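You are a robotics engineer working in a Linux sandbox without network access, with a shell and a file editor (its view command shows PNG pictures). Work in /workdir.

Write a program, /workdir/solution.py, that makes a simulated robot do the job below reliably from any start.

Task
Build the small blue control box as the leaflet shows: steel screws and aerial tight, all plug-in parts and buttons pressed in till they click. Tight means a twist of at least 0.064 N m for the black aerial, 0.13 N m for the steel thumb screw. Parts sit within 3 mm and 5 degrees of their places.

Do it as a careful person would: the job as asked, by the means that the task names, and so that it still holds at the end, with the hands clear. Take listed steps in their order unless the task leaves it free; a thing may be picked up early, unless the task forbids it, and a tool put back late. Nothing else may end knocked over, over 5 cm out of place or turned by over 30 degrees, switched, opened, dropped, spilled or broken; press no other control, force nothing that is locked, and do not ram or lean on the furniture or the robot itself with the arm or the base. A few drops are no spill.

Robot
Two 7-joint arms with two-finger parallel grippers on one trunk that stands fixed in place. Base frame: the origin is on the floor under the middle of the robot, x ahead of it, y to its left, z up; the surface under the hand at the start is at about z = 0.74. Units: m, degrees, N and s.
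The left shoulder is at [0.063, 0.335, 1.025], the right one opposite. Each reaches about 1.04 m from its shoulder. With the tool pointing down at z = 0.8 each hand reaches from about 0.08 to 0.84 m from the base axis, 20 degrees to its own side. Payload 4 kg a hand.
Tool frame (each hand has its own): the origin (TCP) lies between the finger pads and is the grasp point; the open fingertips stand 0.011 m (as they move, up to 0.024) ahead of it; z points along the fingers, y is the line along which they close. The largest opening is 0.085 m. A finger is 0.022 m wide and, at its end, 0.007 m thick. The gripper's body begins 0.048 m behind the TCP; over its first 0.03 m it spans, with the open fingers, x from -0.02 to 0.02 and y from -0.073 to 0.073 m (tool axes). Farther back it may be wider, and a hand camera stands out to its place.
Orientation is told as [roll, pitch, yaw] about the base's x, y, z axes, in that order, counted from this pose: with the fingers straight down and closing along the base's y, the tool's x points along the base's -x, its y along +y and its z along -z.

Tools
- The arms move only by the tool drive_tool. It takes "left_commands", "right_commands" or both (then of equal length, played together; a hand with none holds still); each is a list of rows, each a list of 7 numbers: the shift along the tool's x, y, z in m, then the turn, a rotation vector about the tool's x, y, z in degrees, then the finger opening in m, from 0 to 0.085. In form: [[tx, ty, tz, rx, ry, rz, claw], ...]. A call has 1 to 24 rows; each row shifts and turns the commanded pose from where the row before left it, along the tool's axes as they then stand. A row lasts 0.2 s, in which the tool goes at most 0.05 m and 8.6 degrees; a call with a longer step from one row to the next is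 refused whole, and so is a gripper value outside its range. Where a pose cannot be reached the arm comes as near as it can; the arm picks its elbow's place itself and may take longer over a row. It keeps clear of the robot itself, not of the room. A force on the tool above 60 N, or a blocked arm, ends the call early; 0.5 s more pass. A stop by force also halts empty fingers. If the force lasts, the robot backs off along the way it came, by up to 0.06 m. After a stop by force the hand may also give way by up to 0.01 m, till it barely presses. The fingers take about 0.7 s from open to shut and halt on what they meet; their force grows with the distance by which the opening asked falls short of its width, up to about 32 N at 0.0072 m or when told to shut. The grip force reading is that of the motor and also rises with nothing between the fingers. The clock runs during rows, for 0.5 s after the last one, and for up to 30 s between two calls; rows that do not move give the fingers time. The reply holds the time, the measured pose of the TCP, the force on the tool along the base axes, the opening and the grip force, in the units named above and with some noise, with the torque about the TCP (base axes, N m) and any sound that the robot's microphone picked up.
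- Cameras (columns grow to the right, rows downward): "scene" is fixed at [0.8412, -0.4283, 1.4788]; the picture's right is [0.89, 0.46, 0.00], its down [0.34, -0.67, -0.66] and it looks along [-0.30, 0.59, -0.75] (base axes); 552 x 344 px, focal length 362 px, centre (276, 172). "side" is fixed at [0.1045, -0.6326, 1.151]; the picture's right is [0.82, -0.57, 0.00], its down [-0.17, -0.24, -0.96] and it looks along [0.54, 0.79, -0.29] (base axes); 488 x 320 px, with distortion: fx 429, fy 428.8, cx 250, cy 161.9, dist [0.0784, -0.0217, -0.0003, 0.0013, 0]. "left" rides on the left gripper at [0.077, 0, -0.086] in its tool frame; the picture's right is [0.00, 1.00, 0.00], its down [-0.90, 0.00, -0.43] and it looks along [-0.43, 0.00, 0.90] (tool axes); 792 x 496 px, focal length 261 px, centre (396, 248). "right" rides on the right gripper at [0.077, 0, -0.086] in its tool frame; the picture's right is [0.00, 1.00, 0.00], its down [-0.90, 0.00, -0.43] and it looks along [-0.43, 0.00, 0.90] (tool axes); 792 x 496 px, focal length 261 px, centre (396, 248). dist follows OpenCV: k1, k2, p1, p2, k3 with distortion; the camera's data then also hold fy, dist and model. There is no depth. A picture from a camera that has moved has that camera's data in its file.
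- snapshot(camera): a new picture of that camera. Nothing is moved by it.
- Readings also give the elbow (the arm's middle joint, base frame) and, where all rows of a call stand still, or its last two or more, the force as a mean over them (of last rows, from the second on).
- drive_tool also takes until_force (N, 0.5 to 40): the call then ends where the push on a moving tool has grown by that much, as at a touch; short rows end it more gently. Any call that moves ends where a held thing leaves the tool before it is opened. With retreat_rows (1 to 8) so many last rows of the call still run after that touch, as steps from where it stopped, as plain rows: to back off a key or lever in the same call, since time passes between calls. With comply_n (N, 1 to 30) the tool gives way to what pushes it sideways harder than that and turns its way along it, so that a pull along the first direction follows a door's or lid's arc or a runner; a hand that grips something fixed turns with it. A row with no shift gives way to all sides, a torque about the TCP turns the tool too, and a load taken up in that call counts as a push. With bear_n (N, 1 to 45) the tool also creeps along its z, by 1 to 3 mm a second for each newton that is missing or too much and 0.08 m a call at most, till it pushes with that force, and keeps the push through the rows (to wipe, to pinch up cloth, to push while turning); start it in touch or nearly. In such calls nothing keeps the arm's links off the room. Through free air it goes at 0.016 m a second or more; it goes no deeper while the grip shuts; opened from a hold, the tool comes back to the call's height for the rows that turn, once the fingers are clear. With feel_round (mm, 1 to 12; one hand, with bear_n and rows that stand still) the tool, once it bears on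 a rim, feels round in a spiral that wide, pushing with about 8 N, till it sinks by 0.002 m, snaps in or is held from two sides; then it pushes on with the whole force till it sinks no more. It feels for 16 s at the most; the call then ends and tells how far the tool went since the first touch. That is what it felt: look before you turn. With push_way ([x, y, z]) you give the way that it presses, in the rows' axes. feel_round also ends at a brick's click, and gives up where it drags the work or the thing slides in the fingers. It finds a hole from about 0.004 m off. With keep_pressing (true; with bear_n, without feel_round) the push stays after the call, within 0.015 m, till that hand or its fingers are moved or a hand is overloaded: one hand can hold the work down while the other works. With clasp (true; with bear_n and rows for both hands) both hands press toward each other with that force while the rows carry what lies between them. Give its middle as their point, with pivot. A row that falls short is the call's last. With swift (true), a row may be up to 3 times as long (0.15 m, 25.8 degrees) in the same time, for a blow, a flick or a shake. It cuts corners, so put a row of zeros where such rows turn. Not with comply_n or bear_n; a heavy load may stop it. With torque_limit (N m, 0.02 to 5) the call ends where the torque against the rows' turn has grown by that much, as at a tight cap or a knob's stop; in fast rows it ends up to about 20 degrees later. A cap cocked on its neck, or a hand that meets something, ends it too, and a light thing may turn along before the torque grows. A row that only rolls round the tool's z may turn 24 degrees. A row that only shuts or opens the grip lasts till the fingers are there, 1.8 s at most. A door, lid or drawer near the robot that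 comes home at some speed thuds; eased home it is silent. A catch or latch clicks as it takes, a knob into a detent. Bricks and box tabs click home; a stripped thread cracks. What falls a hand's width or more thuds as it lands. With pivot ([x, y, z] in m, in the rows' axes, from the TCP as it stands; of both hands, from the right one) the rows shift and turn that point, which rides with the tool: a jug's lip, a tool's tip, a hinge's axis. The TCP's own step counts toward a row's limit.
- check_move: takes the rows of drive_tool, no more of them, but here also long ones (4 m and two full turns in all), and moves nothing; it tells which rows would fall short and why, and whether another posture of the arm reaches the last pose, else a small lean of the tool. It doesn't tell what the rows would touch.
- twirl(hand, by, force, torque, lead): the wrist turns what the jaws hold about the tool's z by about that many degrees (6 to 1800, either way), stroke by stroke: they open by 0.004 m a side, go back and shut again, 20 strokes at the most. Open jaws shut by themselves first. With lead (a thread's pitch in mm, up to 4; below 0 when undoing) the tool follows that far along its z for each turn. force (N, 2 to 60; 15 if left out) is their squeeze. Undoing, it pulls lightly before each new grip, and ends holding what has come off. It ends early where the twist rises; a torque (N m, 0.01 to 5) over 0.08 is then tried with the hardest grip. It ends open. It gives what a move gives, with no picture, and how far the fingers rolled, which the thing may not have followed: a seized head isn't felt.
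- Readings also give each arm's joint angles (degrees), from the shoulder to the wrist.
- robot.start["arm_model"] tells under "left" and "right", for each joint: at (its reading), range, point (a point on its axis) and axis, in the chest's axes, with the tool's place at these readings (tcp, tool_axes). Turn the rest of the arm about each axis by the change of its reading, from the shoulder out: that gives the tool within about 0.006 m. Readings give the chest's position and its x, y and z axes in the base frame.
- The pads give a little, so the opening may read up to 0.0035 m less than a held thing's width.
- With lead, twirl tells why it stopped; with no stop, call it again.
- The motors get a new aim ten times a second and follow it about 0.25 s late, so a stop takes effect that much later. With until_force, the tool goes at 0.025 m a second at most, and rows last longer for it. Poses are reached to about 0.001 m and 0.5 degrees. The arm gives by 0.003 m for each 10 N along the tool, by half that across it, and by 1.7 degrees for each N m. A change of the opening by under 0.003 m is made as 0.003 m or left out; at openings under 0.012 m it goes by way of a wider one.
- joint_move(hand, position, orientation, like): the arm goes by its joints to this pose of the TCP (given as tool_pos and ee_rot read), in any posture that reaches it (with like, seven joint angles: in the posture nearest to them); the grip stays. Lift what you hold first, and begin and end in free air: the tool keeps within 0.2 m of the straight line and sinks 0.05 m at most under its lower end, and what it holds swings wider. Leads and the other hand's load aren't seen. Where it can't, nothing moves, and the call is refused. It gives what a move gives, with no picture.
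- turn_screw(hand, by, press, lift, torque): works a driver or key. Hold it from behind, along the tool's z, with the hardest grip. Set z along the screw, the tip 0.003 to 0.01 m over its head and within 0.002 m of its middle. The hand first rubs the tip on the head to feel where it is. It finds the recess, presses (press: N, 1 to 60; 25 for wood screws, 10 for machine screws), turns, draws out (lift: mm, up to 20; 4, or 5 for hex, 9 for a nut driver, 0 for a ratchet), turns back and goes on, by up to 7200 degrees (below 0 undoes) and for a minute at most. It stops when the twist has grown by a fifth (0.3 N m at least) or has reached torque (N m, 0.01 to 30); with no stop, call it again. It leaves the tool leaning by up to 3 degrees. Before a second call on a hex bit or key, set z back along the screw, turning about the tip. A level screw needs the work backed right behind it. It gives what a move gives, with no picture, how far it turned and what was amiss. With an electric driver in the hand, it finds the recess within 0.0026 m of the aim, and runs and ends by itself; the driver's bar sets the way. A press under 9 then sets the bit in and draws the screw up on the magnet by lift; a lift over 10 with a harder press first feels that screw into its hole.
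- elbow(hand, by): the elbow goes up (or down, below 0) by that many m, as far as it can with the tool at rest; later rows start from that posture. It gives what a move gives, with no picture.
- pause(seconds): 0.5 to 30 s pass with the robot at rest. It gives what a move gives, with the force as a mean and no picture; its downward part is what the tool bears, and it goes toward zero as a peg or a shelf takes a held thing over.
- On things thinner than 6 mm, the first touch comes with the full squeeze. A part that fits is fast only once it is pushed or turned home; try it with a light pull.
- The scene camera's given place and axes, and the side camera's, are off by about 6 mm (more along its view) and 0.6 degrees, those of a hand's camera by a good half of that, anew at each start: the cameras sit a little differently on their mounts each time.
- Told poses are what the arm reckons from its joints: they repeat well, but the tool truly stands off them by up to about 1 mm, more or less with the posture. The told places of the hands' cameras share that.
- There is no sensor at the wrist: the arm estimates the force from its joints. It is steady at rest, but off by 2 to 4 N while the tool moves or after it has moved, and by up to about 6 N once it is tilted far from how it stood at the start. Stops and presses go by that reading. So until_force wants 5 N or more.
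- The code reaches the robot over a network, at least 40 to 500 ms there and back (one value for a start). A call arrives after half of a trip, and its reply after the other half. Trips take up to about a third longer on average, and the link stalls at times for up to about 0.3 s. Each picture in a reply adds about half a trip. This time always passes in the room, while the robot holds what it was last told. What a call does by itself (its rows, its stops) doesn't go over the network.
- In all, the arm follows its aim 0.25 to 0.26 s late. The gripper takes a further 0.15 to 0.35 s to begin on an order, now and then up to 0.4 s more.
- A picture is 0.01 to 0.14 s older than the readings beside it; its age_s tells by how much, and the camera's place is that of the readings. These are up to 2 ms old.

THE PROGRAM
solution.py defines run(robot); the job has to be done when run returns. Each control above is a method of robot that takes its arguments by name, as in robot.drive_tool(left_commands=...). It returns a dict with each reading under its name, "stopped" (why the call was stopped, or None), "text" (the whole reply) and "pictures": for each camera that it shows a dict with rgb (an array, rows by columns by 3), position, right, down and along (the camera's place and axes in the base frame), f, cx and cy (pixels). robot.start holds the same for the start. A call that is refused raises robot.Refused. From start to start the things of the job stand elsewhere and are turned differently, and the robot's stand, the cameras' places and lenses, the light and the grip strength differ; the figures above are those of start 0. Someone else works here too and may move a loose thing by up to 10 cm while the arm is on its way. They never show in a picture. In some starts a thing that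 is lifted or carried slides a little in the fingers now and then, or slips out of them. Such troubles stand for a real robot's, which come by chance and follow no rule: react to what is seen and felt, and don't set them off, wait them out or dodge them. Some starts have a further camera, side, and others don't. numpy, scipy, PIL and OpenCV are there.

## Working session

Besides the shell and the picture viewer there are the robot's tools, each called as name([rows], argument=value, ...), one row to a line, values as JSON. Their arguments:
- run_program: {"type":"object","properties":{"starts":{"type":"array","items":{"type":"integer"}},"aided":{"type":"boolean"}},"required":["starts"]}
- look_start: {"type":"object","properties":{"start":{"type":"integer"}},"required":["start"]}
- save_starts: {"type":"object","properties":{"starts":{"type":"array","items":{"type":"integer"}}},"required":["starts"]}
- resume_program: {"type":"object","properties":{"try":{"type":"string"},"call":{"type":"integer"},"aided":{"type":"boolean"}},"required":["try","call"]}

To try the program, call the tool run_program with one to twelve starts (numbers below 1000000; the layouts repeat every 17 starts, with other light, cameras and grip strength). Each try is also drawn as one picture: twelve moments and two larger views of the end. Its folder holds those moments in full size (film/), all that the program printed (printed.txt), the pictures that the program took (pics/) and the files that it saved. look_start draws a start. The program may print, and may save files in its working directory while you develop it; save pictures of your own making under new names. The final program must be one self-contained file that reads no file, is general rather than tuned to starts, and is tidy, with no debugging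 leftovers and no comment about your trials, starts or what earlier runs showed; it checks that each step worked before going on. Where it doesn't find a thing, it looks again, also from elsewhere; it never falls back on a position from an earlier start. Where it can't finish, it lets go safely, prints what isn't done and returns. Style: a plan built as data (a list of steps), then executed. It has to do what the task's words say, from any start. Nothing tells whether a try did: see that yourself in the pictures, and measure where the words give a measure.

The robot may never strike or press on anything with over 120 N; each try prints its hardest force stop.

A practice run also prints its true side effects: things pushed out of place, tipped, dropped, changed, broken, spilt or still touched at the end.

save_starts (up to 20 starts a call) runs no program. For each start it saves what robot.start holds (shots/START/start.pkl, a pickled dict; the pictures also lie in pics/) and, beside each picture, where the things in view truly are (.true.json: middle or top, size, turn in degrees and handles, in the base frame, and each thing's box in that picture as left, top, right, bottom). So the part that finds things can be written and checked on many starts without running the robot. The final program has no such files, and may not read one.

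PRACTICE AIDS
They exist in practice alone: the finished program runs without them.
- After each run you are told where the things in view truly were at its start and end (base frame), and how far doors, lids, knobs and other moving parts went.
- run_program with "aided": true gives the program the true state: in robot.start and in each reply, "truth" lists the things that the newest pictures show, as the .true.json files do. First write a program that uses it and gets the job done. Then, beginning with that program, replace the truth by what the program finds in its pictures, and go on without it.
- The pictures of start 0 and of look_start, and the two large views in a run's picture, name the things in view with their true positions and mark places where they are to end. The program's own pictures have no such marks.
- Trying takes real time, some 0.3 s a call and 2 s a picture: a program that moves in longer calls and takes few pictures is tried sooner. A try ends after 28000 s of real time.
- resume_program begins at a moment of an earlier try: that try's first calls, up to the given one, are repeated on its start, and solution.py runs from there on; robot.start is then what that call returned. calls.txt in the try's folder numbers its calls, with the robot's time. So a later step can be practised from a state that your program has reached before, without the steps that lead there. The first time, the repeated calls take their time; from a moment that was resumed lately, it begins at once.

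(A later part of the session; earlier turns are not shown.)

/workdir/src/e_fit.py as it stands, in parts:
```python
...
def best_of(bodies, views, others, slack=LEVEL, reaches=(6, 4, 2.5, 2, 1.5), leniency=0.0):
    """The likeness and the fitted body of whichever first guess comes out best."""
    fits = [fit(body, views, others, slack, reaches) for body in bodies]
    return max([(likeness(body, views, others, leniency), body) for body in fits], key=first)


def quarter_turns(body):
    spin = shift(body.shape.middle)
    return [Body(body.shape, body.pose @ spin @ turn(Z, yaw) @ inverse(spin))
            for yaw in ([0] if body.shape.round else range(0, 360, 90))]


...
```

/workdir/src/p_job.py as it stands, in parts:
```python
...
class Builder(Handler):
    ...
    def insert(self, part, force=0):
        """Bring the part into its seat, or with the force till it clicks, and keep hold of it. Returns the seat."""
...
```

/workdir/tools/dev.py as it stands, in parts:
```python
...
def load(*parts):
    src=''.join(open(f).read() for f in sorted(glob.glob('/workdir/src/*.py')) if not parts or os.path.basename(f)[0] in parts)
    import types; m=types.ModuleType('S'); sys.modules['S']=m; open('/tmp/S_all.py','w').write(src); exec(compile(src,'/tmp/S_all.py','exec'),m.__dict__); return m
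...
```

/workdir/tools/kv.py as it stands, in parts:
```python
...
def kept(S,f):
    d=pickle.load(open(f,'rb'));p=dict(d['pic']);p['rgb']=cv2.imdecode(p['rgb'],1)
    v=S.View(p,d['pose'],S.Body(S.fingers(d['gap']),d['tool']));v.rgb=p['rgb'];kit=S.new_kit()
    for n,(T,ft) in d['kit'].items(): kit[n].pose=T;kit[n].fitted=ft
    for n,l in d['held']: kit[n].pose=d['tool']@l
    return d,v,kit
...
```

```bash
cd /workdir; cat src/m_bench.py src/n_plan.py; cat tools/tail_log.py tools/dry.py tools/stock2.py tools/tail_drop.py tools/build.py tools/dev.py
```

```text
# ---------------------------------------------------------------- knowing the bench and moving over it

PARKS = {'left': hand_pose(250, 290, 1000, 180), 'right': hand_pose(280, -380, 1000, 180)}
LANE = [(400, 0), (490, 20), (600, 20), (710, 20)]
STATIONS = [(side, hand_pose(x, y, 920, 180, lean))
            for side, y, way in [('left', 310, 1), ('left', 110, -1), ('right', -120, 1)] for x, lean in LANE[::way]]
SIDESTEPS = [(0, 0, 0), (-30, -70, -10), (25, -35, 20)]
HUB = np.array([450.0, 60.0])
ROOMY = 18.0
SURE, LIKELY = 0.28, 0.2


class Bench:
    """Where everything is, how to find it again, and how to move among it."""

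    def __init__(self, robot):
        self.arms = {side: Arm(robot, side) for side in ('left', 'right')}
        self.kit = new_kit()
        self.room, self.views, self.surveys, self.failures = None, [], 0, 0

    @property
    def table(self):
        return ~self.room.beyond if self.room else np.ones(GRID.shape[:2], bool)

    def whim(self, count):
        """Factors on the costs of the choices, so that what failed twice is not tried again the same way."""
        return 1 + max(0, self.failures - 1) * np.random.default_rng(self.failures).random(count)

    def standing(self, *but):
        """The things whose place is known and that no hand holds."""
        left_out = [*but, *[arm.held for arm in self.arms.values()]]
        return [thing for thing in self.kit.values() if thing.pose is not None and thing not in left_out]

    def seat_of(self, part):
        host = self.kit[part.seat.host]
        return (host.pose if host.fitted or not host.seat else self.seat_of(host)) @ shift(part.seat.at)

    def seats_of(self, part):
        return [self.seat_of(part) @ way for way in part.seat.ways]

    def cloud(self, *but):
        return np.vstack([self.room.clutter] + [thing.points for thing in self.standing(*but)])

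    def clearance(self, tool, gap, cloud, load=None):
        """How far the hand at this pose, and a load in it, keep from the room and the cloud; ROOMY at most."""
        least = ROOMY
        for body in [Body(fingers(round(gap)), tool), Body(WRIST, tool)] + ([load] if load else []):
            hull = place(body.pose, body.shape.edge_points)
            if body is not load and hull[:, 2].min() < TABLE + 1.5:
                return -1.0
            near = cloud[np.all((cloud > hull.min(0) - ROOMY) & (cloud < hull.max(0) + ROOMY), 1)]
            least = min(least, self.room.gap_to(hull).min(), body.gap_to(near).min(initial=ROOMY))
        return least

    def path_is_clear(self, arm, postures):
        legs = [np.linspace(a, b, 2 + int(np.abs(b - a).max() / 2)) for a, b in zip(postures, postures[1:])]
        tools, joints, _ = arm.chain.forward(np.vstack(legs))
        cloud = self.cloud()

        def clearance(tool):
            load = arm.held and Body(arm.held.shape, tool @ arm.load)
            return self.clearance(tool, max(arm.gap, arm.width * bool(arm.held)), cloud, load)

        margin = min(clearance(tools[0]), clearance(tools[-1])) - 2
        return joints[:, 3:6, 1].max() < max(self.room.wall - 45, joints[0, 3, 1] + 1) and all(
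            clearance(tool) >= margin for tool in tools)

    def travel(self, arm, goal):
        """Bring the hand to the goal along the lowest clear way, with the other arm out of it."""
        for other in self.arms.values():
            if other is not arm and goal is not PARKS[arm.side] and other.goal is not PARKS[other.side]:
                self.travel(other, PARKS[other.side])
        ways = sorted(product((0, 100, 125, 150, 180, 220), (0, 0.15, 0.4, 0.8)), key=lambda way: way[0] + 300 * way[1])
        for height, pull in ways:
            detours = [shift(pull * (HUB - end[:2, 3]), max(0, TABLE + height - end[2, 3])) for end in (arm.goal, goal)]
            poses = [detour @ end for detour, end in zip(detours, (arm.goal, goal)) if detour[:3, 3].any()] + [goal]
            postures, reached = arm.chain.solve(poses)
            if reached.all() and (not self.room or self.path_is_clear(arm, [arm.reading('joint angles'), *postures])):
                with suppress(NoWay):
                    for pose, posture in zip(poses, postures):
                        arm.swing(pose, posture)
                    return
        raise NoWay(f'the {arm.side} arm has no clear way')

    def look_from(self, arm, station):
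        if station is not arm.goal:
            self.travel(arm, station)
        if not arm.held and arm.opening < OPEN:
            arm.set_opening(OPEN)
        return arm.look()

    def views_round(self, spot):
        """Close views of a spot from four sides, or as near to that as the room and the arms allow."""
        arms = sorted(self.arms.values(), key=lambda arm: np.linalg.norm(arm.chain.shoulder - spot))
        cloud, views = self.cloud(), []
        for yaw in (90, 180, 270, 0):
            for inward, arm, tilt, away, more in product((0, 50, 100), arms, (0, 15, 30), (75, 110), (0, 30, -30)):
                outward = turn(unit(np.cross(spot - arm.chain.shoulder, Z)), tilt)
                station = shift(inward * unit(HUB - spot[:2]), 0) @ shift(spot) @ outward @ hand_pose(0, 0, away, yaw + more)
                if self.clearance(station, OPEN, cloud) > 12 and arm.chain.solve([station])[1][0]:
                    with suppress(NoWay):
                        views.append(self.look_from(arm, station))
                        break
        return views

    def stances(self, thing):
        """The ways in which the thing may be standing, and where."""
        ours = self.room.ours if self.room else self.table
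        if thing.fitted:
            return [(shift(0, 0, TABLE + (thing.seat.at[2] if thing.seat else 0)), LEVEL, ours)]
        free = ours & ~footprint([other for other in self.standing(thing) if other.name != 'rest'])
        stances = [(shift(0, 0, TABLE), LEVEL, free)]
        if thing.perch:
            support, height = self.kit[thing.perch[0]], thing.perch[1]
            if support.name == 'rest':
                stances += [(shift(0, 0, TABLE + height), LEVEL, free), (shift(0, 0, TABLE + height / 2), LOOSE, free)]
            elif support.pose is not None:
                stances.append((shift(0, 0, TABLE + height), LEVEL, footprint([support])))
        return stances

    def spot(self, thing, others):
        """Search the survey for the thing standing upright, and note its pose if it is there."""
        score, body = search(thing.shape, self.stances(thing), self.views, others, self.table)
        if score >= (0.28 if thing.shape.size > 80 else 0.45):
            self.note(thing, body.pose)

    def note(self, thing, pose):
        """Note the thing's pose; what has been built moves as one."""
        for other in self.standing(thing) if thing.fitted else ():
            if other.fitted:
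                other.pose = pose @ inverse(thing.pose) @ other.pose
        thing.pose = pose

    @property
    def shell(self):
        """The outermost large part of what has been built."""
        return self.kit['lid' if self.kit['lid'].fitted else 'box']

    def survey(self):
        """Look the table over, each time from other places, and find the room and every thing."""
        aside = shift(SIDESTEPS[self.surveys % len(SIDESTEPS)])
        self.surveys += 1
        self.views = []
        for side, station in STATIONS:
            with suppress(NoWay):
                self.views.append(self.look_from(self.arms[side], aside @ station))
        self.take_stock()

    def take_stock(self):
        loose = [thing for thing in self.kit.values() if not thing.fitted]
        for thing in loose:
            thing.last, thing.pose = thing.last if thing.pose is None else thing.pose, None
        if self.shell.fitted:
            self.spot(self.shell, [])
        for thing in [thing for thing in loose if thing.shape.size > 50]:
            self.spot(thing, self.standing())
        self.room = self.room or Room(self.views, self.standing())
        for thing in [thing for thing in loose if thing.pose is None]:
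            self.spot(thing, self.standing())
        self.room.note_clutter(self.views, self.standing())

    def leads(self, thing, others):
        """Places worth a close look: where the thing was last, then where the survey shows something like it."""
        if thing.last is not None:
            yield np.minimum(Body(thing.shape, thing.last).middle, [np.inf, np.inf, TABLE + 45])
        planes = {view: view.strange(others) for view in self.views}
        matches = []
        for spot in sightings(thing.shape, planes, self.table, self.table)[:16]:
            views = best_views(Body(thing.shape, shift(spot - thing.shape.middle)), self.views, others)
            if views:
                bodies = [fit(body, views, others, LOOSE)
                          for body in tumble(thing.shape, spot, {view: planes[view] for view in views})]
                matches.append(max([(evidence(body, views, others) - 0.15 * ~on_grid(self.room.ours, spot), body.middle)
                                    for body in bodies], key=first))
        yield from [middle for _, middle in sorted(matches, key=first, reverse=True)[:3]]

    def find_near(self, thing, lead):
        """The evidence and body of the best match, in any attitude, in close views round the lead."""
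        views = self.views_round(lead)
        if not views:
            return 0.0, None
        if self.shell.fitted and self.shell is not thing and self.shell.gap_to(lead[None]) < 60:
            self.note(self.shell, fit(self.shell, views, self.standing(self.shell)).pose)
        others = self.standing(thing)
        planes = {view: view.strange(others) for view in views}
        spots = sightings(thing.shape, planes, np.linalg.norm((GRID - lead)[..., :2], axis=-1) < 70, self.table)
        before = Body(thing.shape, shift(lead) if thing.last is None else thing.last)
        guesses = [tumble(thing.shape, spot, planes) for spot in spots[:3]] + [[before]]
        return max([best_attitude(bodies, views, others, before.pose[:3, 2]) for bodies in guesses], key=first)

    def hunt(self, thing):
        """Find the thing however it lies."""
        matches = []
        for lead in self.leads(thing, self.standing(thing)):
            matches.append(self.find_near(thing, lead))
            if matches[-1][0] > SURE:
                break
        score, body = max(matches, key=first, default=(0.0, None))
        thing.pose = body.pose if score > LIKELY else None
        if thing.pose is None:
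            raise Lost(f'the {thing.name} is not to be seen')


# ---------------------------------------------------------------- choosing grips and places

HOVER = 60.0
SPARE = 10.0
STEEPEST = 58.0


@dataclass
class Move:
    """An arm holds a thing with its tool at the grasp, a pose in the thing's frame, and takes it to the target."""
    arm: Arm
    thing: Thing
    grip: Grip
    grasp: np.ndarray
    wrist: float
    cost: float
    target: np.ndarray = None

    @property
    def opening(self):
        return self.grip.width + SPARE

    @property
    def hover(self):
        """A height from which the fingers are clear of the thing."""
        tips = place(self.thing.pose @ self.grasp, fingertip(self.grip.width) * Z)
        return max(HOVER, self.thing.points[:, 2].max() - tips[2] + 20)

    @property
    def plain(self):
        return self.grasp[2, 2] < -0.999


def grasps(thing, plain):
    """Grips, grasps and their costs. The plain ones come straight from above and use the middle of the pads."""
    leans, slides, shorts = ([0], [0], [0]) if plain else (range(-180, 180, 10), (-7, 0, 7), (0, 2.5, 5))
    for (rank, grip), lean in product(enumerate(thing.grips), leans):
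        for way in grip.ways:
            hand = shift(grip.centre) @ way @ DOWN @ turn(Y, lean)
            for slide, short in product(slides, shorts):
                pads = shift(slide, 0, grip.depth - short - fingertip(grip.width))
                yield grip, hand @ pads, 2 * rank + 0.8 * short + abs(slide) / 7


def toppled(thing):
    return turns(X, thing.lies, -thing.lies) + turns(Y, thing.lies, -thing.lies)


def lying(thing, stance):
    """The thing turned to this stance and resting on the table, its middle over the origin."""
    body = Body(thing.shape, stance)
    return shift(-body.middle[:2], TABLE - body.points[:, 2].min()) @ stance


class Planner:
    """Finds the ways to take hold of a thing and to put it somewhere."""

    def __init__(self, bench, thing):
        self.bench, self.thing = bench, thing
        self.cloud = bench.cloud(thing)
        self.known = {}

    def room_for(self, tool, gap):
        """The hand's clearance on its way down to this pose."""
        key = tool.round(3).tobytes(), gap
            least = ROOMY
            for height, opening in [(0, gap), (15, gap), (35, gap), (HOVER, OPEN)]:
                if least > 0:
                    least = min(least, self.bench.clearance(drawn_back(tool, height), opening, self.cloud))
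            self.known[key] = least

    def rate(self, arm, tools, gaps, wrist):
        """The cost of working at each tool pose, infinite where it cannot be done, and the wrist's angle there."""
        costs, wrists = np.full((2, len(tools)), np.inf)
        tilts = angle(tools[:, :3, 2], -Z)
        chosen = np.flatnonzero((tilts < STEEPEST) & (np.abs(tools[:, 2, 1]) < 0.6))
        if len(chosen):
            postures, reached = arm.chain.solve(np.vstack([tools[chosen], raised(tools[chosen], HOVER + 20)]))
            for k, posture, both in zip(chosen, postures, reached.reshape(2, -1).all(0)):
                room = self.room_for(tools[k], gaps[k]) if both else 0
                if room > 0.6:
                    wrists[k] = posture[6]
                    strain = abs(posture[6] - wrist) / 90 + abs(posture[6]) / 180 + 30 / posture[3]
                    costs[k] = 12 / room + strain + (tilts[k] / 20) ** 2 + 15 * abs(tools[k, 2, 1])
        return costs * self.bench.whim(len(costs)), wrists

    def picks(self, source, plain):
        """The moves that take hold of the thing at the source pose, the cheapest first."""
        own = Body(self.thing.shape, np.eye(4)).points
        options = [(grip, grasp, cost) for grip, grasp, cost in grasps(self.thing, plain)
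                   if angle((source @ grasp)[:3, 2], -Z) < STEEPEST]
        tools = np.reshape([source @ grasp for _, grasp, _ in options], (-1, 4, 4))
        moves = []
        for arm in self.bench.arms.values():
            costs, wrists = self.rate(arm, tools, [grip.width + SPARE for grip, _, _ in options], 0)
            moves += [Move(arm, self.thing, grip, grasp, wrist, cost + extra)
                      for (grip, grasp, cost), extra, wrist in zip(options, costs, wrists)
                      if extra < np.inf and (plain or Body(fingers(round(grip.width + SPARE)), grasp).gap_to(own).min() > 1)]
        return sorted(moves, key=lambda move: move.cost)

    def best(self, picks, targets):
        """The cheapest of the first few ways from one of the picks to one of the targets, or None."""
        moves = []
        for move in picks:
            costs, _ = self.rate(move.arm, np.array(targets) @ move.grasp, [move.opening] * len(targets), move.wrist)
            if costs.min() < np.inf:
                moves.append(replace(move, cost=move.cost + costs.min(), target=targets[costs.argmin()]))
            if len(moves) == 12:
                break
        return min(moves, key=lambda move: move.cost, default=None)

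    def to_seat(self, source, plain=False):
        """The move from the source pose straight to the thing's seat, or None."""
        seats = self.bench.seats_of(self.thing)
        move = self.best(self.picks(source, True), seats)
        if plain or move and move.cost < 14:
            return move
        return self.best(self.picks(source, False), seats) or move

    def free_poses(self, stances, spare):
        """For each bare spot of the table, from the middle outward: the poses in which the thing has room there."""
        taken = footprint(self.bench.standing(self.thing)) | ~self.bench.room.ours
        taken[cells_of(self.bench.room.clutter)] = True
        elbow_room = CELL * ndimage.distance_transform_edt(np.pad(~taken, 1))[1:-1, 1:-1]
        spots = GRID[::6, ::6][elbow_room[::6, ::6] > spare]
        for spot in spots[np.argsort(np.linalg.norm(spots[:, :2] - HUB, axis=1))]:
            poses = [shift(spot[:2], 0) @ yaw @ lying(self.thing, stance) for yaw in ANY_YAW[::2] for stance in stances]
            yield [pose for pose in poses if on_grid(elbow_room, place(pose, self.thing.shape.edge_points)).min() > spare]

    def to_table(self, suits=lambda pose: True, stances=AS_DRAWN, spare=20):
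        """A move that puts the thing on a free spot that suits, or None."""
        for plain in (True, False):
            picks = self.picks(self.thing.pose, plain)
            groups = filter(None, ([pose for pose in poses if suits(pose)] for poses in self.free_poses(stances, spare)))
            for targets in islice(groups, 0, 12 * bool(picks), 3):
                move = self.best(picks, targets)
                if move:
                    return move
        return None
import pickle,time,traceback,re
_N={'blue control box':'box','circuit board':'board','blue box lid':'lid','orange relay':'relay','radio card':'card','battery pack':'battery','steel thumb screw':'screw','marker tile':'tile','green run button':'green button','white home button':'white button','black grip button':'black button','red stop mushroom':'mushroom','black aerial':'aerial','board rest':'rest','small parts holder':'holder'}
_L=open('log.txt','w');_G=dict(truth=[],n=0,t=0,views=0,best=None)
def _log(*a): print(f"[{_G['n']} {_G['t']:.0f}]",*a,file=_L,flush=True)
def _r(v,k=1): return '('+' '.join(f'{x:.{k}f}' for x in np.ravel(v))+')'
def _true(name,body):
    k='screw' if 'screw' in name else name
    c=[x for x in _G['truth'] if _N.get(x['name'])==k]
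    if not c: return 'no truth'
    x=min(c,key=lambda x:np.linalg.norm(np.array(x['centre'])*1e3-body.middle))
    per={'box':360,'lid':360,'board':360,'tile':360,'holder':180,'rest':180,'battery':180,'relay':180,'card':180}.get(k)
    dy=0 if not per else (heading(body.pose)-x['yaw']+per/2)%per-per/2
    return f"err{_r([*(body.middle[:2]-np.array(x['centre'][:2])*1e3),body.points[:,2].min()-x['foot_top_z'][0]*1e3,dy])} tilt {x.get('tilt')}"
class _R:
    def __init__(s,r): s.r=r;s.start=r.start;s.Refused=r.Refused
    def __getattr__(s,k):
        f=getattr(s.r,k)
        def g(**kw):
            try: o=f(**kw)
            except s.r.Refused as e: _log('REFUSED',k,e);raise
            _G['n']+=1;_G['t']=o.get('t',_G['t'])
            t=o.get('truth');t=t['things'] if isinstance(t,dict) else t
            if t and k=='snapshot': _G['truth']=t
            if k=='snapshot': _G['pic']=dict(o['pictures'][kw['camera']])
            side='left' if 'left_commands' in kw or kw.get('hand')=='left' else 'right'
            extra=[l for l in o['text'].splitlines() if not re.match(r'(t|left_\w+|right_\w+|left_joint angles|right_joint angles|chest \w+):',l) and l.strip() and 'picture' not in l.lower() and 'mean force' not in l and 'joints allow' not in l]
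            extra=[re.sub(r'; the commanded pose.*| \((left|right) hand\)|the force on the tool changed by as much as was asked','',l) for l in extra]
            if k=='twirl' or 'bear_n' in kw or o['stopped'] or any('heard' in l for l in extra):
                _log('   ',k,{a:b for a,b in kw.items() if 'commands' not in a and a not in('push_way','hand','like','position','orientation','lead','force')},'z %.1f gap %.1f'%(o[side+'_tool_pos'][2]*1e3,o[side+'_finger_gap']*1e3),'F',_r(o[side+'_force']),'|',' / '.join(extra)[:260])
            return o
        return g
_best=best_of
def best_of(*a,**k):
    o=_best(*a,**k);_G['best']=o;return o
_look=Arm.look
def _lk(s):
    v=_look(s);v.pic=_G['pic'];v.n=_G['n'];v.truth=_G['truth'];v.gap=round(float(s.width if s.held else s.gap));_G['view']=v;return v
Arm.look=_lk
def _keep(v,b,tag):
    pickle.dump(dict(pic={k:(cv2.imencode('.png',x)[1] if k=='rgb' else x) for k,x in v.pic.items()},pose=v.pose,tool=v.hand.pose,gap=v.gap,truth=v.truth,kit={n:(t.pose,t.fitted) for n,t in b.kit.items()},held=[(a.held.name,a.load) for a in b.arms.values() if a.held]),open(f'v{v.n:03d}_{tag}.pkl','wb'))
def _wrap(name,before=None,after=None):
    f=getattr(Builder,name)
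    def g(s,*a,**k):
        if before: before(s,*a,**k)
        try: o=f(s,*a,**k)
        except Trouble as e:
            if name in('measure','confirm','take','insert','travel'): _log('TROUBLE in',name,e,'score %.2f'%(_G['best'][0] if _G['best'] else 0))
            raise
        if after: after(s,o,*a,**k)
        return o
    setattr(Builder,name,g)
_wrap('measure',lambda s,t,v,*a,**k:_keep(v,s,t.name.split()[0]),lambda s,o,t,v,*a,**k:_log('  measure',t.name,'%.2f'%_G['best'][0],_true(t.name,t)))
_wrap('carry_out',lambda s,a,n,*e:_log('STEP',n))
_wrap('take',lambda s,m:_log(' take',m.thing.name,m.arm.side,'w',m.grip.width,'lean %.0f'%angle(m.grasp[:3,2],-Z),'at',_r(m.thing.middle,0),'cost %.1f'%m.cost),lambda s,o,m:_log('  gap %.1f'%m.arm.gap))
def _lu(s,o,*a,**k):
    a=s.move.arm;b=Body(a.held.shape,_G['view'].hand.pose@a.load);d=s.move.grasp@a.load
    _log('  load',_r(d[:3,3]),_r(rotation(d)),'gap %.1f'%a.gap,'%.2f'%likeness(b,[_G['view']],[],.5),_true(a.held.name,b))
_wrap('regard_load',None,_lu)
_wrap('insert',None,lambda s,o,p:_log('  inserted, height %.1f'%s.height_over(o)))
_wrap('let_go',lambda s,p:_log('  let go, height %.1f'%s.height_over(p)))
_wrap('confirm',None,lambda s,o,p,*a:_log('  confirm %.2f'%_G['best'][0],_r(_G['best'][1].middle-p.middle),_true(p.name,p)))
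_wrap('travel')
def _ts(s,o,views):
    _log('stock: missing',[n for n,t in s.kit.items() if t.pose is None])
    pickle.dump((s.room.__dict__,{n:t.pose for n,t in s.kit.items()}),open(f'bench{s.surveys}.pkl','wb'))
_wrap('take_stock',lambda s,views:[_keep(v,s,f'survey{s.surveys}') for v in views],_ts)
_run=run
def run(robot):
    t=time.time()
    try: _run(_R(robot))
    except Exception: _log(traceback.format_exc());raise
    finally: _log('END real %.0f cpu %.0f'%(time.time()-t,time.process_time()))
"""offline plan check from true layouts: needs data/bench*.pkl"""
import sys; sys.path.insert(0,'/workdir/tools')
from dv import *
S=load()
class R: pass
for s in map(int,sys.argv[1:]):
    t0=time.time();r=R();r.start=pickle.load(open(f'shots/{s}/start.pkl','rb'));b=S.Builder(r)
    rd,poses=pickle.load(open(f'data/bench{s}.pkl','rb'));b.room=S.Room.__new__(S.Room);b.room.__dict__=rd
    for n,p in poses.items(): b.kit[n].pose=p
    out=[]
    def desc(m): return f"{m.arm.side[0]}{m.thing.grips.index(m.grip)}" + (f"/{S.angle(m.grasp[:3,2],-S.Z):.0f}" if m.grasp[2,2]>-.999 else '')+f"c{m.cost:.0f}"
    box=b.kit['box']
    if not b.can_work_at(box.pose):
        m=S.Planner(b,box).to_table(b.can_work_at);out.append('BOX '+(desc(m)+str(m.target[:2,3].round()) if m else 'NONE'))
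        if m: box.pose=m.target
    box.fitted=True
    for st in S.PLAN[1:]:
        p=b.kit[st[1]]
        if p.pose is None: out.append(p.name+' missing');p.pose=b.seat_of(p);p.fitted=True;continue
        pl=S.Planner(b,p);m=pl.to_seat(p.pose);t=p.name[:4]+':'
        if not m:
            m=pl.to_table(lambda q:pl.to_seat(q,True));t+='STAGE '+(desc(m)+str(m.target[:2,3].round()) if m else 'NONE')
            if m: p.pose=m.target;m=pl.to_seat(p.pose)
        out.append(t+(desc(m) if m else 'NONE'));p.pose=m.target if m else b.seat_of(p);p.fitted=True
    print(s,' '.join(out),f'{time.time()-t0:.0f}s',flush=True)
import sys; sys.path.insert(0,'/workdir/tools')
from dv import *
S=load('a','b','c','d','e','f','g','k','l','m')
class R: pass
PER={'box':360,'lid':360,'board':360,'tile':360,'holder':180,'rest':180,'battery':180,'relay':180,'card':180}
for s in map(int,sys.argv[1:]):
    t0=time.time();d=pickle.load(open(sorted(glob.glob(f'runs/*_start{s}/survey.pkl'))[-1],'rb'));r=R();r.start=d['start']
    V=[S.View(v['pic'],v['pose'],S.Body(S.fingers(85),v['tool'])) for v in d['views']]
    b=S.Bench(r);b.take_stock(V);txt=[]
    B=[true_pose(S,x)+(x,) for x in d['truth'] if x['name'] in NAMES]
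    es=[]
    for n,t in b.kit.items():
        if t.pose is None:
            sc,x=S.search(t.shape,b.stances(t),V,b.standing(),b.table);txt.append(n+f' NONE {sc:.2f}');continue
        k='screw' if 'screw' in n else n.split()[0]
        e,T,x=min([(np.linalg.norm(t.middle[:2]-np.array(x['centre'][:2])*1e3),T,x) for m,T,x in B if m==k],key=lambda a:a[0])
        per=PER.get(k);es.append(e)
        dy=0 if not per else (S.heading(t.pose)-x['yaw']+per/2)%per-per/2
        oth=b.standing(t);sc=S.likeness(t,S.best_views(t,V,oth),oth)
        if e>2.5 or abs(dy)>3 or sc<.58: txt.append(f'{n} {sc:.2f} {e:.0f},{dy:.0f}')
    t1=time.time()-t0
    for n in('first screw','black button','white button','tile','green button','aerial','relay','card','battery','mushroom','board'):
        t=S.replace(b.kit[n]);sc,x=S.search(t.shape,b.stances(t),V,b.standing(),b.table)
        if sc>.3: txt.append(f'x{n[:5]} {sc:.2f}'+(f'{x.middle.round()}' if sc>.36 else ''))
    print(s,' '.join(txt),'wall',b.room.wall,f'med {np.median(es):.1f} {t1:.0f}s',flush=True)
    h=np.zeros(S.GRID.shape[:2]);c=((b.room.clutter-S.GRID[0,0])/[4,4,1]).round().astype(int);np.maximum.at(h,(c[:,0],c[:,1]),c[:,2]+6)
    im=np.dstack([b.room.beyond*90+(b.room.to_leaflet==0)*100,S.footprint(b.standing())*120,(h>0)*60+h*2.4]).astype(np.uint8)[::-1,::-1]
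    cv2.imwrite(f'/tmp/room{s}.png',cv2.resize(im,None,fx=1.2,fy=1.2,interpolation=0));pickle.dump((b.room.__dict__,{n:t.pose for n,t in b.kit.items()}),open(f'data/bench{s}.pkl','wb'))
def _ring(b,name,at,tag):
    arm=b.move.arm;arm.look()
    k='screw' if 'screw' in name else name
    c=[x for x in _G['truth'] if _N.get(x['name'])==k]
    spot=min([np.array(x['centre'])*1e3 for x in c],key=lambda p:np.linalg.norm(p-at)) if c else np.r_[at[:2],760]
    vs=b.views_round(spot+np.random.normal(0,8,3)*[1,1,0])
    for v in vs: _keep(v,b,'ring_'+tag+'_'+name.replace(' ','-'))
    c=[x for v in vs for x in v.truth if _N.get(x['name'])==k]
    x=min(c,key=lambda x:np.linalg.norm(np.array(x['centre'])*1e3-spot)) if c else None
    _log('DROP',name,'from',_r(at,0),len(vs),'views',x and (x['centre'],x['tilt']))
    if x: b.room.clutter=np.vstack([b.room.clutter,np.array(x['centre'])*1e3+np.array(list(product((-12,0,12),repeat=3)))])
def _drop(b,p,tag):
    arm=b.move.arm;at=place(arm.goal@arm.load,p.shape.middle);arm.held=None;p.pose=None;arm.set_opening(arm.width+12);arm.call('pause',seconds=1.5);arm.rise(20);_ring(b,p.name,at,tag)
def _exp(robot):
    b=Builder(robot);b.survey();rng=np.random.default_rng(int(robot.start['left_tool_pos'][0]*1e4));mode=int(robot.start['left_tool_pos'][0]*1e4)%1
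    MODE={(0.488, 0.241, 1.067): 'B', (0.532, 0.47, 1.012): 'C', (0.491, 0.39, 1.039): 'A', (0.443, 0.315, 1.04): 'B', (0.485, 0.398, 1.079): 'C', (0.516, 0.348, 1.058): 'A', (0.507, 0.369, 1.033): 'C', (0.402, 0.223, 1.093): 'A'}.get(tuple(round(float(x),3) for x in robot.start['left_tool_pos']),'A');_log('MODE',MODE)
    b.in_doubt=False
    inner=['relay','card','battery'];outer=['first screw','second screw','tile','green button','white button','black button','mushroom','aerial']
    done={'A':[],'B':PLAN[:2],'C':PLAN[:1]+PLAN[5:6]}[MODE]
    for st in done: b.carry_out(*st)
    for n in {'A':inner+outer+['board'],'B':inner+outer[:1]+['lid'],'C':inner+outer}[MODE]:
        p=b.kit[n]
        try:
            if p.pose is None: continue
            m=Planner(b,p).picks(p.pose,True)
            if not m: continue
            over=MODE!='A' and not (MODE=='C' and n in inner) and n!='first screw'
            m=Planner(b,p).to_seat(p.pose) if over else m[0]
            b.take(m);arm=m.arm
            _keep(arm.look(),b,'held_'+n.replace(' ','-'))
            if over: b.travel(arm,shift(*rng.normal(0,12,2),0)@raised(m.target@m.grasp,HOVER))
            else:
                arm.rise(15);arm.drive(arm.goal@turn(Y,rng.choice([-35,25,-25])))
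            _drop(b,p,MODE)
        except Trouble as e: _log('TROUBLE',n,e);b.back_off()
    b.back_off();b.survey()
def run(robot):
    try: _exp(_R(robot))
    except Exception: _log(traceback.format_exc());raise
    finally: _log('END')
import glob,sys
src=''.join(open(f).read() for f in sorted(glob.glob('/workdir/src/*.py')))
if len(sys.argv)>1: src+='\n'+open(sys.argv[1]).read()
open('/workdir/solution.py','w').write(src); compile(src,'solution.py','exec'); print(src.count('\n'),'lines')
import sys,pickle,glob,os,time,json
def load(*parts):
    src=''.join(open(f).read() for f in sorted(glob.glob('/workdir/src/*.py')) if not parts or os.path.basename(f)[0] in parts)
    import types; m=types.ModuleType('S'); sys.modules['S']=m; open('/tmp/S_all.py','w').write(src); exec(compile(src,'/tmp/S_all.py','exec'),m.__dict__); return m
import numpy as np
np.set_printoptions(suppress=True,precision=2,linewidth=200)
NAMES={'blue control box':'box','circuit board':'board','blue box lid':'lid','orange relay':'relay','radio card':'card','battery pack':'battery','steel thumb screw':'screw','marker tile':'tile','green run button':'green','white home button':'white','black grip button':'black','red stop mushroom':'mushroom','black aerial':'aerial','board rest':'rest','small parts holder':'holder'}
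def true_pose(S,x):
    n=NAMES[x['name']];c=np.array(x['centre'])*1e3;T=S.shift(c[0],c[1],x['foot_top_z'][0]*1e3)@S.turn(S.Z,x['yaw'])
    if n=='holder': T[2,3]=740
    return n,T
```

```bash
cd /workdir; cat tools/ed.py tools/dv.py tools/kv.py; ls runs; ls runs/025_start19 | head -80 | tr '\n' ' '; ls data
```

```text
def sub(f,a,b):
    f='/workdir/'+f;s=open(f).read(); assert a in s,(f,a); open(f,'w').write(s.replace(a,b))
import sys; sys.path.insert(0,'/workdir/tools')
from dev import *
import cv2
def shapes(S): return dict(box=S.BOX,board=S.BOARD,lid=S.LID,relay=S.RELAY,card=S.CARD,battery=S.BATTERY,screw=S.SCREW,tile=S.TILE,green=S.button('green'),white=S.button('white'),black=S.button('black'),mushroom=S.MUSHROOM,aerial=S.AERIAL,rest=S.REST,holder=S.HOLDER)
def told(S,p):
    C=np.eye(4);C[:3,:3]=S.Rotation.from_matrix(np.array([p['right'],p['down'],p['along']]).T).as_matrix();C[:3,3]=np.array(p['position'])*1e3;return C
def views(S,s):
    d=pickle.load(open(f'/workdir/data/s{s}.pkl','rb'));st=pickle.load(open(f'/workdir/shots/{s}/start.pkl','rb'))
    cal={h:S.calibrate(st['pictures'][h]) for h in('left','right')};V=[]
    for p in d['views']:
        T=told(S,p)@S.inverse(S.MOUNT);T[:3,3]=np.array(p['tool'])*1e3
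        V.append(S.View(p,T@cal[p['side']],S.Body(S.fingers(85),T)));V[-1].rgb=p['rgb']
    return d,V,cal
def draw(S,v,body,others=(),zoom=3,size=240):
    pts=v.edges(body,others,2)[0];c=v.project(body.middle)
    A=np.array([[zoom,0,size/2-c[0]*zoom],[0,zoom,size/2-c[1]*zoom]]);im=cv2.warpAffine(np.ascontiguousarray((255*np.clip(v.image,0,1)**.8).astype(np.uint8)[:,:,::-1]),A,(size,size),flags=cv2.INTER_CUBIC)
    for u in v.project(pts)@A[:,:2].T+A[:,2]: cv2.circle(im,(int(u[0]*8),int(u[1]*8)),7,(0,0,255),-1,cv2.LINE_AA,3)
    return im
"""kept views: python3 tools/kv.py out zoom size file:thing ..."""
import sys; sys.path.insert(0,'/workdir/tools')
from dv import *
def kept(S,f):
    d=pickle.load(open(f,'rb'));p=dict(d['pic']);p['rgb']=cv2.imdecode(p['rgb'],1)
    v=S.View(p,d['pose'],S.Body(S.fingers(d['gap']),d['tool']));v.rgb=p['rgb'];kit=S.new_kit()
    for n,(T,ft) in d['kit'].items(): kit[n].pose=T;kit[n].fitted=ft
    for n,l in d['held']: kit[n].pose=d['tool']@l
    return d,v,kit
if __name__=='__main__':
    S=load();ims=[]
    for a in sys.argv[4:]:
        f,n=a.split(':');d,v,kit=kept(S,glob.glob(f'/workdir/runs/{f}*.pkl')[0]);t=[x for k,x in kit.items() if k.startswith(n)][0]
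        oth=[x for x in kit.values() if x is not t and x.pose is not None];b=S.fit(t,[v],oth,S.LEVEL,(9,6,4,2.5,2,1.5))
        e=v.edges(b,oth,2);c=v.colours(b,oth)
        print(a,'%.2f edges %.2f colours %.2f'%(S.likeness(b,[v],oth),(e[3]*np.exp(-(e[2]/1.1)**2)).mean(),c[0]@c[1]/c[0].sum()),b.middle-t.middle)
        ims.append(draw(S,v,b,oth,zoom=float(sys.argv[2]),size=int(sys.argv[3])))
    k=max(1,1500//int(sys.argv[3]));ims+=[ims[0]*0]*(-len(ims)%k if len(ims)>k else 0)
    cv2.imwrite(f'/workdir/view/{sys.argv[1]}.png',np.vstack([np.hstack(ims[i:i+k]) for i in range(0,len(ims),k)]))
002_start0
003_start0
004_start0
007_start0
008_start0
009_start0
010_start0
011_start0
012_start0
013_start0
014_start0
015_start0
016_start0
017_start1
017_start14
017_start16
017_start17
017_start2
017_start3
017_start5
017_start6
017_start7
017_start9
018_start17
019_start13
019_start18
019_start19
019_start20
019_start21
019_start22
019_start23
019_start24
019_start25
020_start24
021_start17
021_start19
021_start21
021_start26
021_start27
021_start28
021_start29
021_start31
021_start32
021_start33
022_start17
023_start17
023_start21
023_start26
023_start31
024_start17
025_start17
025_start19
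025_start26
025_start31
026_start17
026_start19
026_start29
026_start31
bench1.pkl calls.txt film film.png log.txt pics printed.txt solution.py v006_survey1.pkl v009_survey1.pkl v012_survey1.pkl v015_survey1.pkl v018_survey1.pkl v021_survey1.pkl v024_survey1.pkl v027_survey1.pkl v031_survey1.pkl v034_survey1.pkl v037_survey1.pkl v040_survey1.pkl v044_board.pkl v052_box.pkl v056_box.pkl v063_box.pkl v066_relay.pkl v074_board.pkl v078_board.pkl v086_board.pkl v091_card.pkl v101_board.pkl v105_board.pkl v114_board.pkl v117_battery.pkl v127_box.pkl v131_box.pkl v141_box.pkl v144_lid.pkl v152_box.pkl v163_lid.pkl v166_first.pkl v174_lid.pkl v195_lid.pkl v198_second.pkl v206_lid.pkl v210_lid.pkl v227_lid.pkl v230_tile.pkl v238_lid.pkl v242_lid.pkl v250_lid.pkl v253_green.pkl v261_lid.pkl v265_lid.pkl v273_lid.pkl v276_white.pkl v284_lid.pkl v288_lid.pkl v296_lid.pkl v300_black.pkl v308_lid.pkl v312_lid.pkl v320_lid.pkl v324_mushroom.pkl v332_lid.pkl v336_lid.pkl v344_lid.pkl v347_aerial.pkl v355_lid.pkl v359_lid.pkl v374_lid.pkl bench13.pkl
bench17.pkl
bench18.pkl
bench19.pkl
bench20.pkl
bench21.pkl
bench22.pkl
bench23.pkl
bench24.pkl
bench25.pkl
bench26.pkl
bench27.pkl
bench28.pkl
bench29.pkl
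bench31.pkl
bench32.pkl
bench33.pkl
drop_17_battery.pkl
drop_17_card.pkl
drop_17_first screw.pkl
drop_17_lid.pkl
drop_17_relay.pkl
drop_19_aerial.pkl
drop_19_card.pkl
drop_19_first screw.pkl
drop_19_green button.pkl
drop_19_mushroom.pkl
drop_19_relay.pkl
drop_19_second screw.pkl
drop_19_tile.pkl
drop_29_battery.pkl
drop_29_black button.pkl
drop_29_card.pkl
drop_29_first screw.pkl
drop_29_green button.pkl
drop_29_mushroom.pkl
drop_29_second screw.pkl
drop_29_tile.pkl
drop_29_white button.pkl
drop_31_aerial.pkl
drop_31_battery.pkl
drop_31_black button.pkl
drop_31_board.pkl
drop_31_green button.pkl
drop_31_mushroom.pkl
drop_31_second screw.pkl
drop_31_tile.pkl
drop_31_white button.pkl
s13.pkl
s18.pkl
s19.pkl
s20.pkl
s21.pkl
s22.pkl
s23.pkl
s24.pkl
s25.pkl
```

```bash
cd /workdir; cut -c1-230 runs/025_start26/log.txt | head -150
```

```text
[0 0] STEP box
[40 60] stock: missing []
[40 60] STEP board
[40 60]  take board right w 20 lean 10 at (730 7 750) cost 7.3
[43 83]   measure board 0.66 err(-0.5 -0.7 0.0 -0.2) tilt 0
[48 92]   gap 19.9
[53 105]   load (0.0 -0.3 0.4) (0.0 -0.0 0.3) gap 19.9 0.71 err(1.6 0.1 0.1 0.6) tilt 0
[53 105]   measure box 0.85 err(0.8 -0.6 0.0 0.2) tilt 0
[57 109]   load (0.4 0.1 0.8) (-0.0 0.0 -0.4) gap 19.9 0.72 err(0.9 -0.9 0.6 -0.7) tilt 0
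[57 109]   measure box 0.66 err(0.9 -1.3 0.0 0.1) tilt 0
[59 114]   inserted, height 0.8
[59 114]   let go, height 0.8
[64 120]   measure box 0.75 err(0.9 -0.3 0.0 0.4) tilt 0
[64 120]   confirm 0.77 (-0.0 -0.2 1.7) err(0.6 -0.1 0.0 0.4) tilt 0
[64 120] STEP relay
[64 120]  take relay left w 22.0 lean 0 at (463 182 753) cost 3.6
[68 132] TROUBLE in measure the relay is not where it was score 0.00
[68 132] TROUBLE in take the relay is not where it was score 0.00
[68 132] TROUBLE in insert the relay is not where it was score 0.00
[108 178] stock: missing []
[108 178]  take relay left w 22.0 lean 0 at (513 170 753) cost 8.1
[112 197]   measure relay 0.87 err(-0.9 1.2 0.0 0.0) tilt 0
[117 206]   gap 22.0
[120 210]   load (-0.2 0.0 -0.0) (0.0 -0.0 0.1) gap 22.0 0.63 err(-1.6 0.3 0.3 0.1) tilt 0
[120 210]   measure board 0.69 err(-1.4 0.3 0.0 0.5) tilt 0
[124 214]   load (-0.0 0.0 -0.0) (0.0 -0.0 0.4) gap 22.0 0.66 err(-1.4 0.6 0.2 0.9) tilt 0
[124 214]   measure board 0.60 err(-1.0 0.2 0.0 0.2) tilt 0
[126 219]     drive_tool {'until_force': 6} z 795.4 gap 22.0 F (-1.8 -1.8 1.7) | stopped in row 11: 
[127 220]     drive_tool {'until_force': 6} z 795.4 gap 22.0 F (-1.8 -1.8 1.9) | stopped in row 4: 
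[127 220]   inserted, height 1.5
[128 222]     drive_tool {'bear_n': 22} z 793.9 gap 22.0 F (-7.5 1.6 20.9) | heard: snap
[128 222]   let go, height 0.0
[133 228]   measure board 0.65 err(-0.6 0.6 0.0 0.4) tilt 0
[133 228]   confirm 0.88 (-0.0 0.1 0.5) err(-0.4 0.8 0.0 0.4) tilt 0
[133 228] STEP card
[133 228]  take card left w 32 lean 0 at (691 243 760) cost 5.2
[136 232]   measure card 0.69 err(-0.7 0.6 0.0 0.2) tilt 0
[141 241]   gap 31.8
[144 246]   load (0.0 0.4 -0.1) (-0.0 0.0 -0.2) gap 31.8 0.69 err(-0.4 0.8 0.6 0.2) tilt 0
[144 246]   measure board 0.77 err(-0.3 1.4 0.0 0.3) tilt 0
[148 250]   load (0.0 0.6 -0.1) (0.0 0.0 -0.7) gap 31.8 0.60 err(-0.2 1.3 -0.0 -0.3) tilt 0
[148 250]   measure board 0.66 err(-0.2 1.2 0.0 0.3) tilt 0
[150 255]     drive_tool {'until_force': 6} z 798.0 gap 31.8 F (-2.1 -0.6 0.1) | stopped in row 11: 
[151 257]     drive_tool {'until_force': 6} z 797.7 gap 31.8 F (-2.4 -0.3 -0.6) | stopped in row 6: 
[151 257]   inserted, height 4.5
[152 258]     drive_tool {'bear_n': 16} z 793.1 gap 31.8 F (-9.2 2.1 16.5) | heard: snap
[152 258]   let go, height -0.1
[157 264]   measure board 0.73 err(-0.5 0.9 0.0 0.3) tilt 0
[157 264]   confirm 0.80 (0.9 0.0 0.6) err(-1.8 1.3 0.0 -0.7) tilt 0
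[157 264] STEP battery
[157 264]  take battery left w 50.0 lean 0 at (606 341 754) cost 7.6
[160 270]   measure battery 0.87 err(-1.0 -0.2 0.0 -0.3) tilt 0
[165 279]   gap 50.0
[168 282]   load (-0.0 0.0 -4.5) (0.0 0.6 0.1) gap 50.0 0.74 err(-0.6 -0.1 0.3 0.1) tilt 1
[168 282]   measure box 0.67 err(-0.9 0.7 0.0 0.2) tilt 0
[172 286]   load (0.2 0.0 -4.4) (0.0 0.6 0.1) gap 50.0 0.62 err(-0.7 0.4 0.4 0.1) tilt 0
[172 286]   measure box 0.58 err(-1.2 1.0 0.0 0.1) tilt 0
[174 291]     drive_tool {'until_force': 6} z 790.1 gap 50.0 F (-4.0 -0.9 2.0) | stopped in row 11: 
[175 293]     drive_tool {'until_force': 6} z 790.0 gap 50.0 F (-3.0 -1.5 2.1) | stopped in row 7: 
[175 293]   inserted, height 5.9
[176 295]     drive_tool {'bear_n': 20} z 784.0 gap 50.0 F (-5.2 -1.2 14.4) | heard: snap
[176 295]   let go, height -0.1
[181 300]   measure box 0.68 err(-1.2 0.6 0.0 0.3) tilt 0
[181 300]   confirm 0.78 (0.4 -0.1 0.1) err(-0.8 0.4 0.0 0.3) tilt 0
[181 300] STEP lid
[181 300]  take lid right w 38 lean 0 at (675 -162 756) cost 4.8
[185 310]   measure lid 0.77 err(-0.6 -1.0 0.0 -0.1) tilt 0
[190 319]     drive_tool {} z 834.5 gap 26.2 F (1.1 1.5 0.5) | stopped in row 4: the held thing left the tool
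[190 319] TROUBLE in take the lid slipped out of the fingers score 0.77
[190 319] TROUBLE in insert the lid slipped out of the fingers score 0.77
[231 372] stock: missing []
[231 372]  take lid right w 38 lean 0 at (687 -159 756) cost 4.9
[234 389]   measure lid 0.77 err(-1.0 -1.0 0.0 0.2) tilt 0
[239 399]   gap 37.4
[242 406]   load (-0.4 0.6 -0.9) (0.0 -0.0 -0.5) gap 37.4 0.67 err(0.8 -0.6 3.6 0.1) tilt 0
[242 406]   measure box 0.76 err(0.6 -0.2 0.0 0.2) tilt 0
[246 412]   load (-0.3 0.3 -1.9) (0.0 -0.0 -0.4) gap 37.4 0.74 err(1.0 -0.5 2.8 0.2) tilt 0
[248 416]     drive_tool {'until_force': 6} z 816.9 gap 37.4 F (0.5 1.8 0.7) | stopped in row 11: 
[249 418]     drive_tool {'until_force': 6} z 816.9 gap 37.4 F (0.9 1.3 0.7) | stopped in row 5: 
[249 418]   inserted, height 2.5
[249 418]   let go, height 2.5
[254 423]   measure lid 0.76 err(0.1 0.7 0.0 0.4) tilt 0
[254 423]   confirm 0.76 (0.3 -0.5 1.5) err(0.1 0.7 0.0 0.4) tilt 0
[254 423] STEP first screw
[254 423]  take first screw left w 18 lean 0 at (641 192 752) cost 4.4
[258 435]   measure first screw 0.69 err(-1.5 1.2 0.0 0.0) tilt 0
[263 444]   gap 17.8
[266 449]   load (-0.3 0.2 -0.0) (-0.0 -0.0 0.0) gap 17.8 0.59 err(-0.9 0.2 0.2 0.0) tilt 1
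[266 449]   measure lid 0.75 err(-0.6 0.9 0.0 0.4) tilt 0
[270 454]   load (-0.3 0.3 -0.0) (-0.0 -0.0 0.0) gap 17.8 0.56 err(-1.7 0.5 -0.0 0.0) tilt 1
[270 454]   measure lid 0.73 err(-0.7 0.9 0.0 0.4) tilt 0
[272 458]     drive_tool {'until_force': 6} z 824.2 gap 17.8 F (-2.4 -2.0 1.5) | stopped in row 14: 
[273 460]     drive_tool {'until_force': 6} z 824.2 gap 17.8 F (-2.7 -2.6 1.6) | stopped in row 5: 
[273 460]   inserted, height 5.2
[274 520]     twirl {'by': 850, 'torque': 0.045} z 821.9 gap 26.2 F (-0.6 -0.7 -0.1) | fingers rolled: 850.0 / strokes: 6
[276 583]     twirl {'by': 850, 'torque': 0.045} z 820.3 gap 26.2 F (-2.1 -2.4 0.1) | fingers rolled: 840.0 / strokes: 6
[278 634]     twirl {'by': 850, 'torque': 0.045} z 820.2 gap 26.9 F (-3.6 -2.7 1.3) | fingers rolled: 451.0 / strokes: 5 / stopped: the twist at the wrist rose to the torque asked for
[280 647]     twirl {'by': 50, 'torque': 0.145} z 820.4 gap 27.6 F (-1.9 -1.7 0.9) | fingers rolled: 11.0 / strokes: 2 / stopped: the twist at the wrist rose to the torque asked for
[282 660]     twirl {'by': 30, 'torque': 0.19} z 820.6 gap 27.6 F (-1.9 -1.7 -0.3) | fingers rolled: 1.0 / strokes: 2 / stopped: the twist at the wrist rose to the torque asked for
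[282 660]   let go, height 1.6
[287 665]   measure lid 0.77 err(0.5 1.2 0.0 0.2) tilt 0
[287 665]   confirm 0.78 (0.2 0.3 -0.6) err(-0.1 1.3 0.0 0.0) tilt 0
[287 665] STEP second screw
[287 665]  take second screw left w 18 lean 0 at (682 97 752) cost 3.8
[290 673]   measure second screw 0.55 err(-0.6 0.5 0.0 0.0) tilt 0
[295 682]   gap 17.5
[298 685]   load (-0.4 0.3 -0.0) (-0.0 0.0 0.0) gap 17.5 0.56 err(-1.5 0.4 -0.0 0.0) tilt 0
[298 685]   measure lid 0.84 err(-0.8 0.3 0.0 0.1) tilt 0
[302 689]   load (-0.3 0.3 -0.0) (-0.0 0.0 0.0) gap 17.5 0.66 err(-1.8 0.1 0.2 0.0) tilt 0
[302 689]   measure lid 0.74 err(-0.6 0.4 0.0 0.1) tilt 0
[304 694]     drive_tool {'until_force': 6} z 823.5 gap 17.5 F (-0.9 -1.3 0.8) | stopped in row 15: 
[305 696]     drive_tool {'until_force': 6} z 823.5 gap 17.5 F (-0.7 -1.4 0.9) | stopped in row 5: 
[305 696]   inserted, height 4.5
[306 758]     twirl {'by': 850, 'torque': 0.045} z 821.7 gap 27.6 F (-1.1 -1.4 0.0) | fingers rolled: 850.0 / strokes: 6
[308 820]     twirl {'by': 850, 'torque': 0.045} z 820.1 gap 27.6 F (-1.6 -1.7 2.4) | fingers rolled: 800.0 / strokes: 5
[310 872]     twirl {'by': 850, 'torque': 0.045} z 818.6 gap 27.6 F (-2.2 -1.1 1.7) | fingers rolled: 502.0 / strokes: 5 / stopped: the twist at the wrist rose to the torque asked for
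[312 885]     twirl {'by': 50, 'torque': 0.145} z 820.1 gap 27.6 F (-0.9 -2.0 -1.4) | fingers rolled: 11.0 / strokes: 2 / stopped: the twist at the wrist rose to the torque asked for
[314 898]     twirl {'by': 30, 'torque': 0.19} z 820.4 gap 27.6 F (-0.9 -1.6 -1.6) | fingers rolled: 1.0 / strokes: 2 / stopped: the twist at the wrist rose to the torque asked for
[314 898]   let go, height 1.4
[319 903]   measure lid 0.78 err(-0.0 -0.0 0.0 0.4) tilt 0
[319 903]   confirm 0.70 (0.3 0.0 0.9) err(-0.8 0.1 0.0 0.0) tilt 0
[319 903] STEP tile
[319 903]  take tile left w 26.0 lean 0 at (416 54 748) cost 5.7
[322 911]   measure tile 0.84 err(-0.5 1.2 0.0 -0.0) tilt 0
[327 921]   gap 25.9
[330 925]   load (-0.0 -0.0 0.0) (0.0 0.0 0.0) gap 25.9 0.64 err(-1.0 -0.0 -0.2 -0.4) tilt 0
[330 925]   measure lid 0.80 err(-0.1 0.5 0.0 0.4) tilt 0
[334 929]   load (-0.0 -0.0 0.1) (0.0 0.0 0.0) gap 25.9 0.67 err(-1.3 0.3 -0.4 -0.4) tilt 0
[334 929]   measure lid 0.73 err(-0.2 0.2 0.0 0.4) tilt 0
[336 934]   inserted, height 1.5
[337 935]     drive_tool {'bear_n': 18} z 818.6 gap 25.9 F (-7.1 2.1 17.5) | heard: snap
[337 935]   let go, height 0.1
[342 941]   measure lid 0.79 err(-1.0 0.3 0.0 0.5) tilt 0
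[342 941]   confirm 0.84 (-0.1 -0.1 0.8) err(-1.0 0.1 0.0 -0.5) tilt 0
[342 941] STEP green button
[342 941]  take green button left w 22 lean 0 at (730 108 748) cost 7.1
[346 948]   measure green button 0.83 err(-0.3 0.5 0.0 0.0) tilt 0
[351 957]   gap 21.7
[354 961]   load (0.1 0.1 -0.0) (-0.0 -0.0 0.0) gap 21.7 0.61 err(-0.8 1.8 -0.2 0.0) tilt 0
[354 961]   measure lid 0.80 err(-1.3 0.5 0.0 0.5) tilt 0
[358 965]   load (0.2 -0.2 -0.1) (-0.0 -0.0 0.0) gap 21.7 0.57 err(-0.8 1.1 -0.1 0.0) tilt 0
[358 965]   measure lid 0.77 err(-1.4 0.5 0.0 0.4) tilt 0
[360 970]     drive_tool {'until_force': 6} z 820.8 gap 21.7 F (-1.6 -1.8 1.5) | stopped in row 13: 
[361 972]   inserted, height 0.8
[362 973]     drive_tool {'bear_n': 16} z 819.7 gap 21.7 F (-5.3 0.0 15.1) | heard: snap
[362 973]   let go, height -0.2
[367 979]   measure lid 0.81 err(-1.4 0.4 0.0 0.4) tilt 0
[367 979]   confirm 0.81 (-0.1 0.1 -0.5) err(-1.1 0.3 0.0 0.0) tilt 0
[367 979] STEP white button
[367 979]  take white button left w 22 lean 0 at (488 -96 748) cost 3.6
```

```bash
cd /workdir; cat > /tmp/t1.py <<'E'
import sys; sys.path.insert(0,'/workdir/tools')
from kv import *
S=load()
for f in sorted(glob.glob('runs/02[345]*/v*_tile.pkl')):
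    d,v,kit=kept(S,f);t=kit['tile'];oth=[x for x in kit.values() if x is not t and x.pose is not None]
    sc,b=S.best_of([t],[v],oth,S.LEVEL,S.WIDE,S.GLARE)
    print(f,[round(S.best_of([q],[v],oth,leniency=S.GLARE)[0],2) for q in S.quarter_turns(b)],[round(S.best_of([q],[v],oth)[0],2) for q in S.quarter_turns(b)])
E
python3 /tmp/t1.py
```

```text
runs/025_start17/v229_tile.pkl [np.float64(0.8), np.float64(0.76), np.float64(0.75), np.float64(0.77)] [np.float64(0.73), np.float64(0.64), np.float64(0.62), np.float64(0.66)]
runs/025_start19/v230_tile.pkl [np.float64(0.88), np.float64(0.82), np.float64(0.8), np.float64(0.82)] [np.float64(0.84), np.float64(0.72), np.float64(0.69), np.float64(0.72)]
runs/025_start26/v322_tile.pkl [np.float64(0.84), np.float64(0.8), np.float64(0.78), np.float64(0.79)] [np.float64(0.79), np.float64(0.7), np.float64(0.67), np.float64(0.68)]
runs/025_start31/v239_tile.pkl [np.float64(0.93), np.float64(0.85), np.float64(0.82), np.float64(0.85)] [np.float64(0.92), np.float64(0.77), np.float64(0.7), np.float64(0.77)]
```

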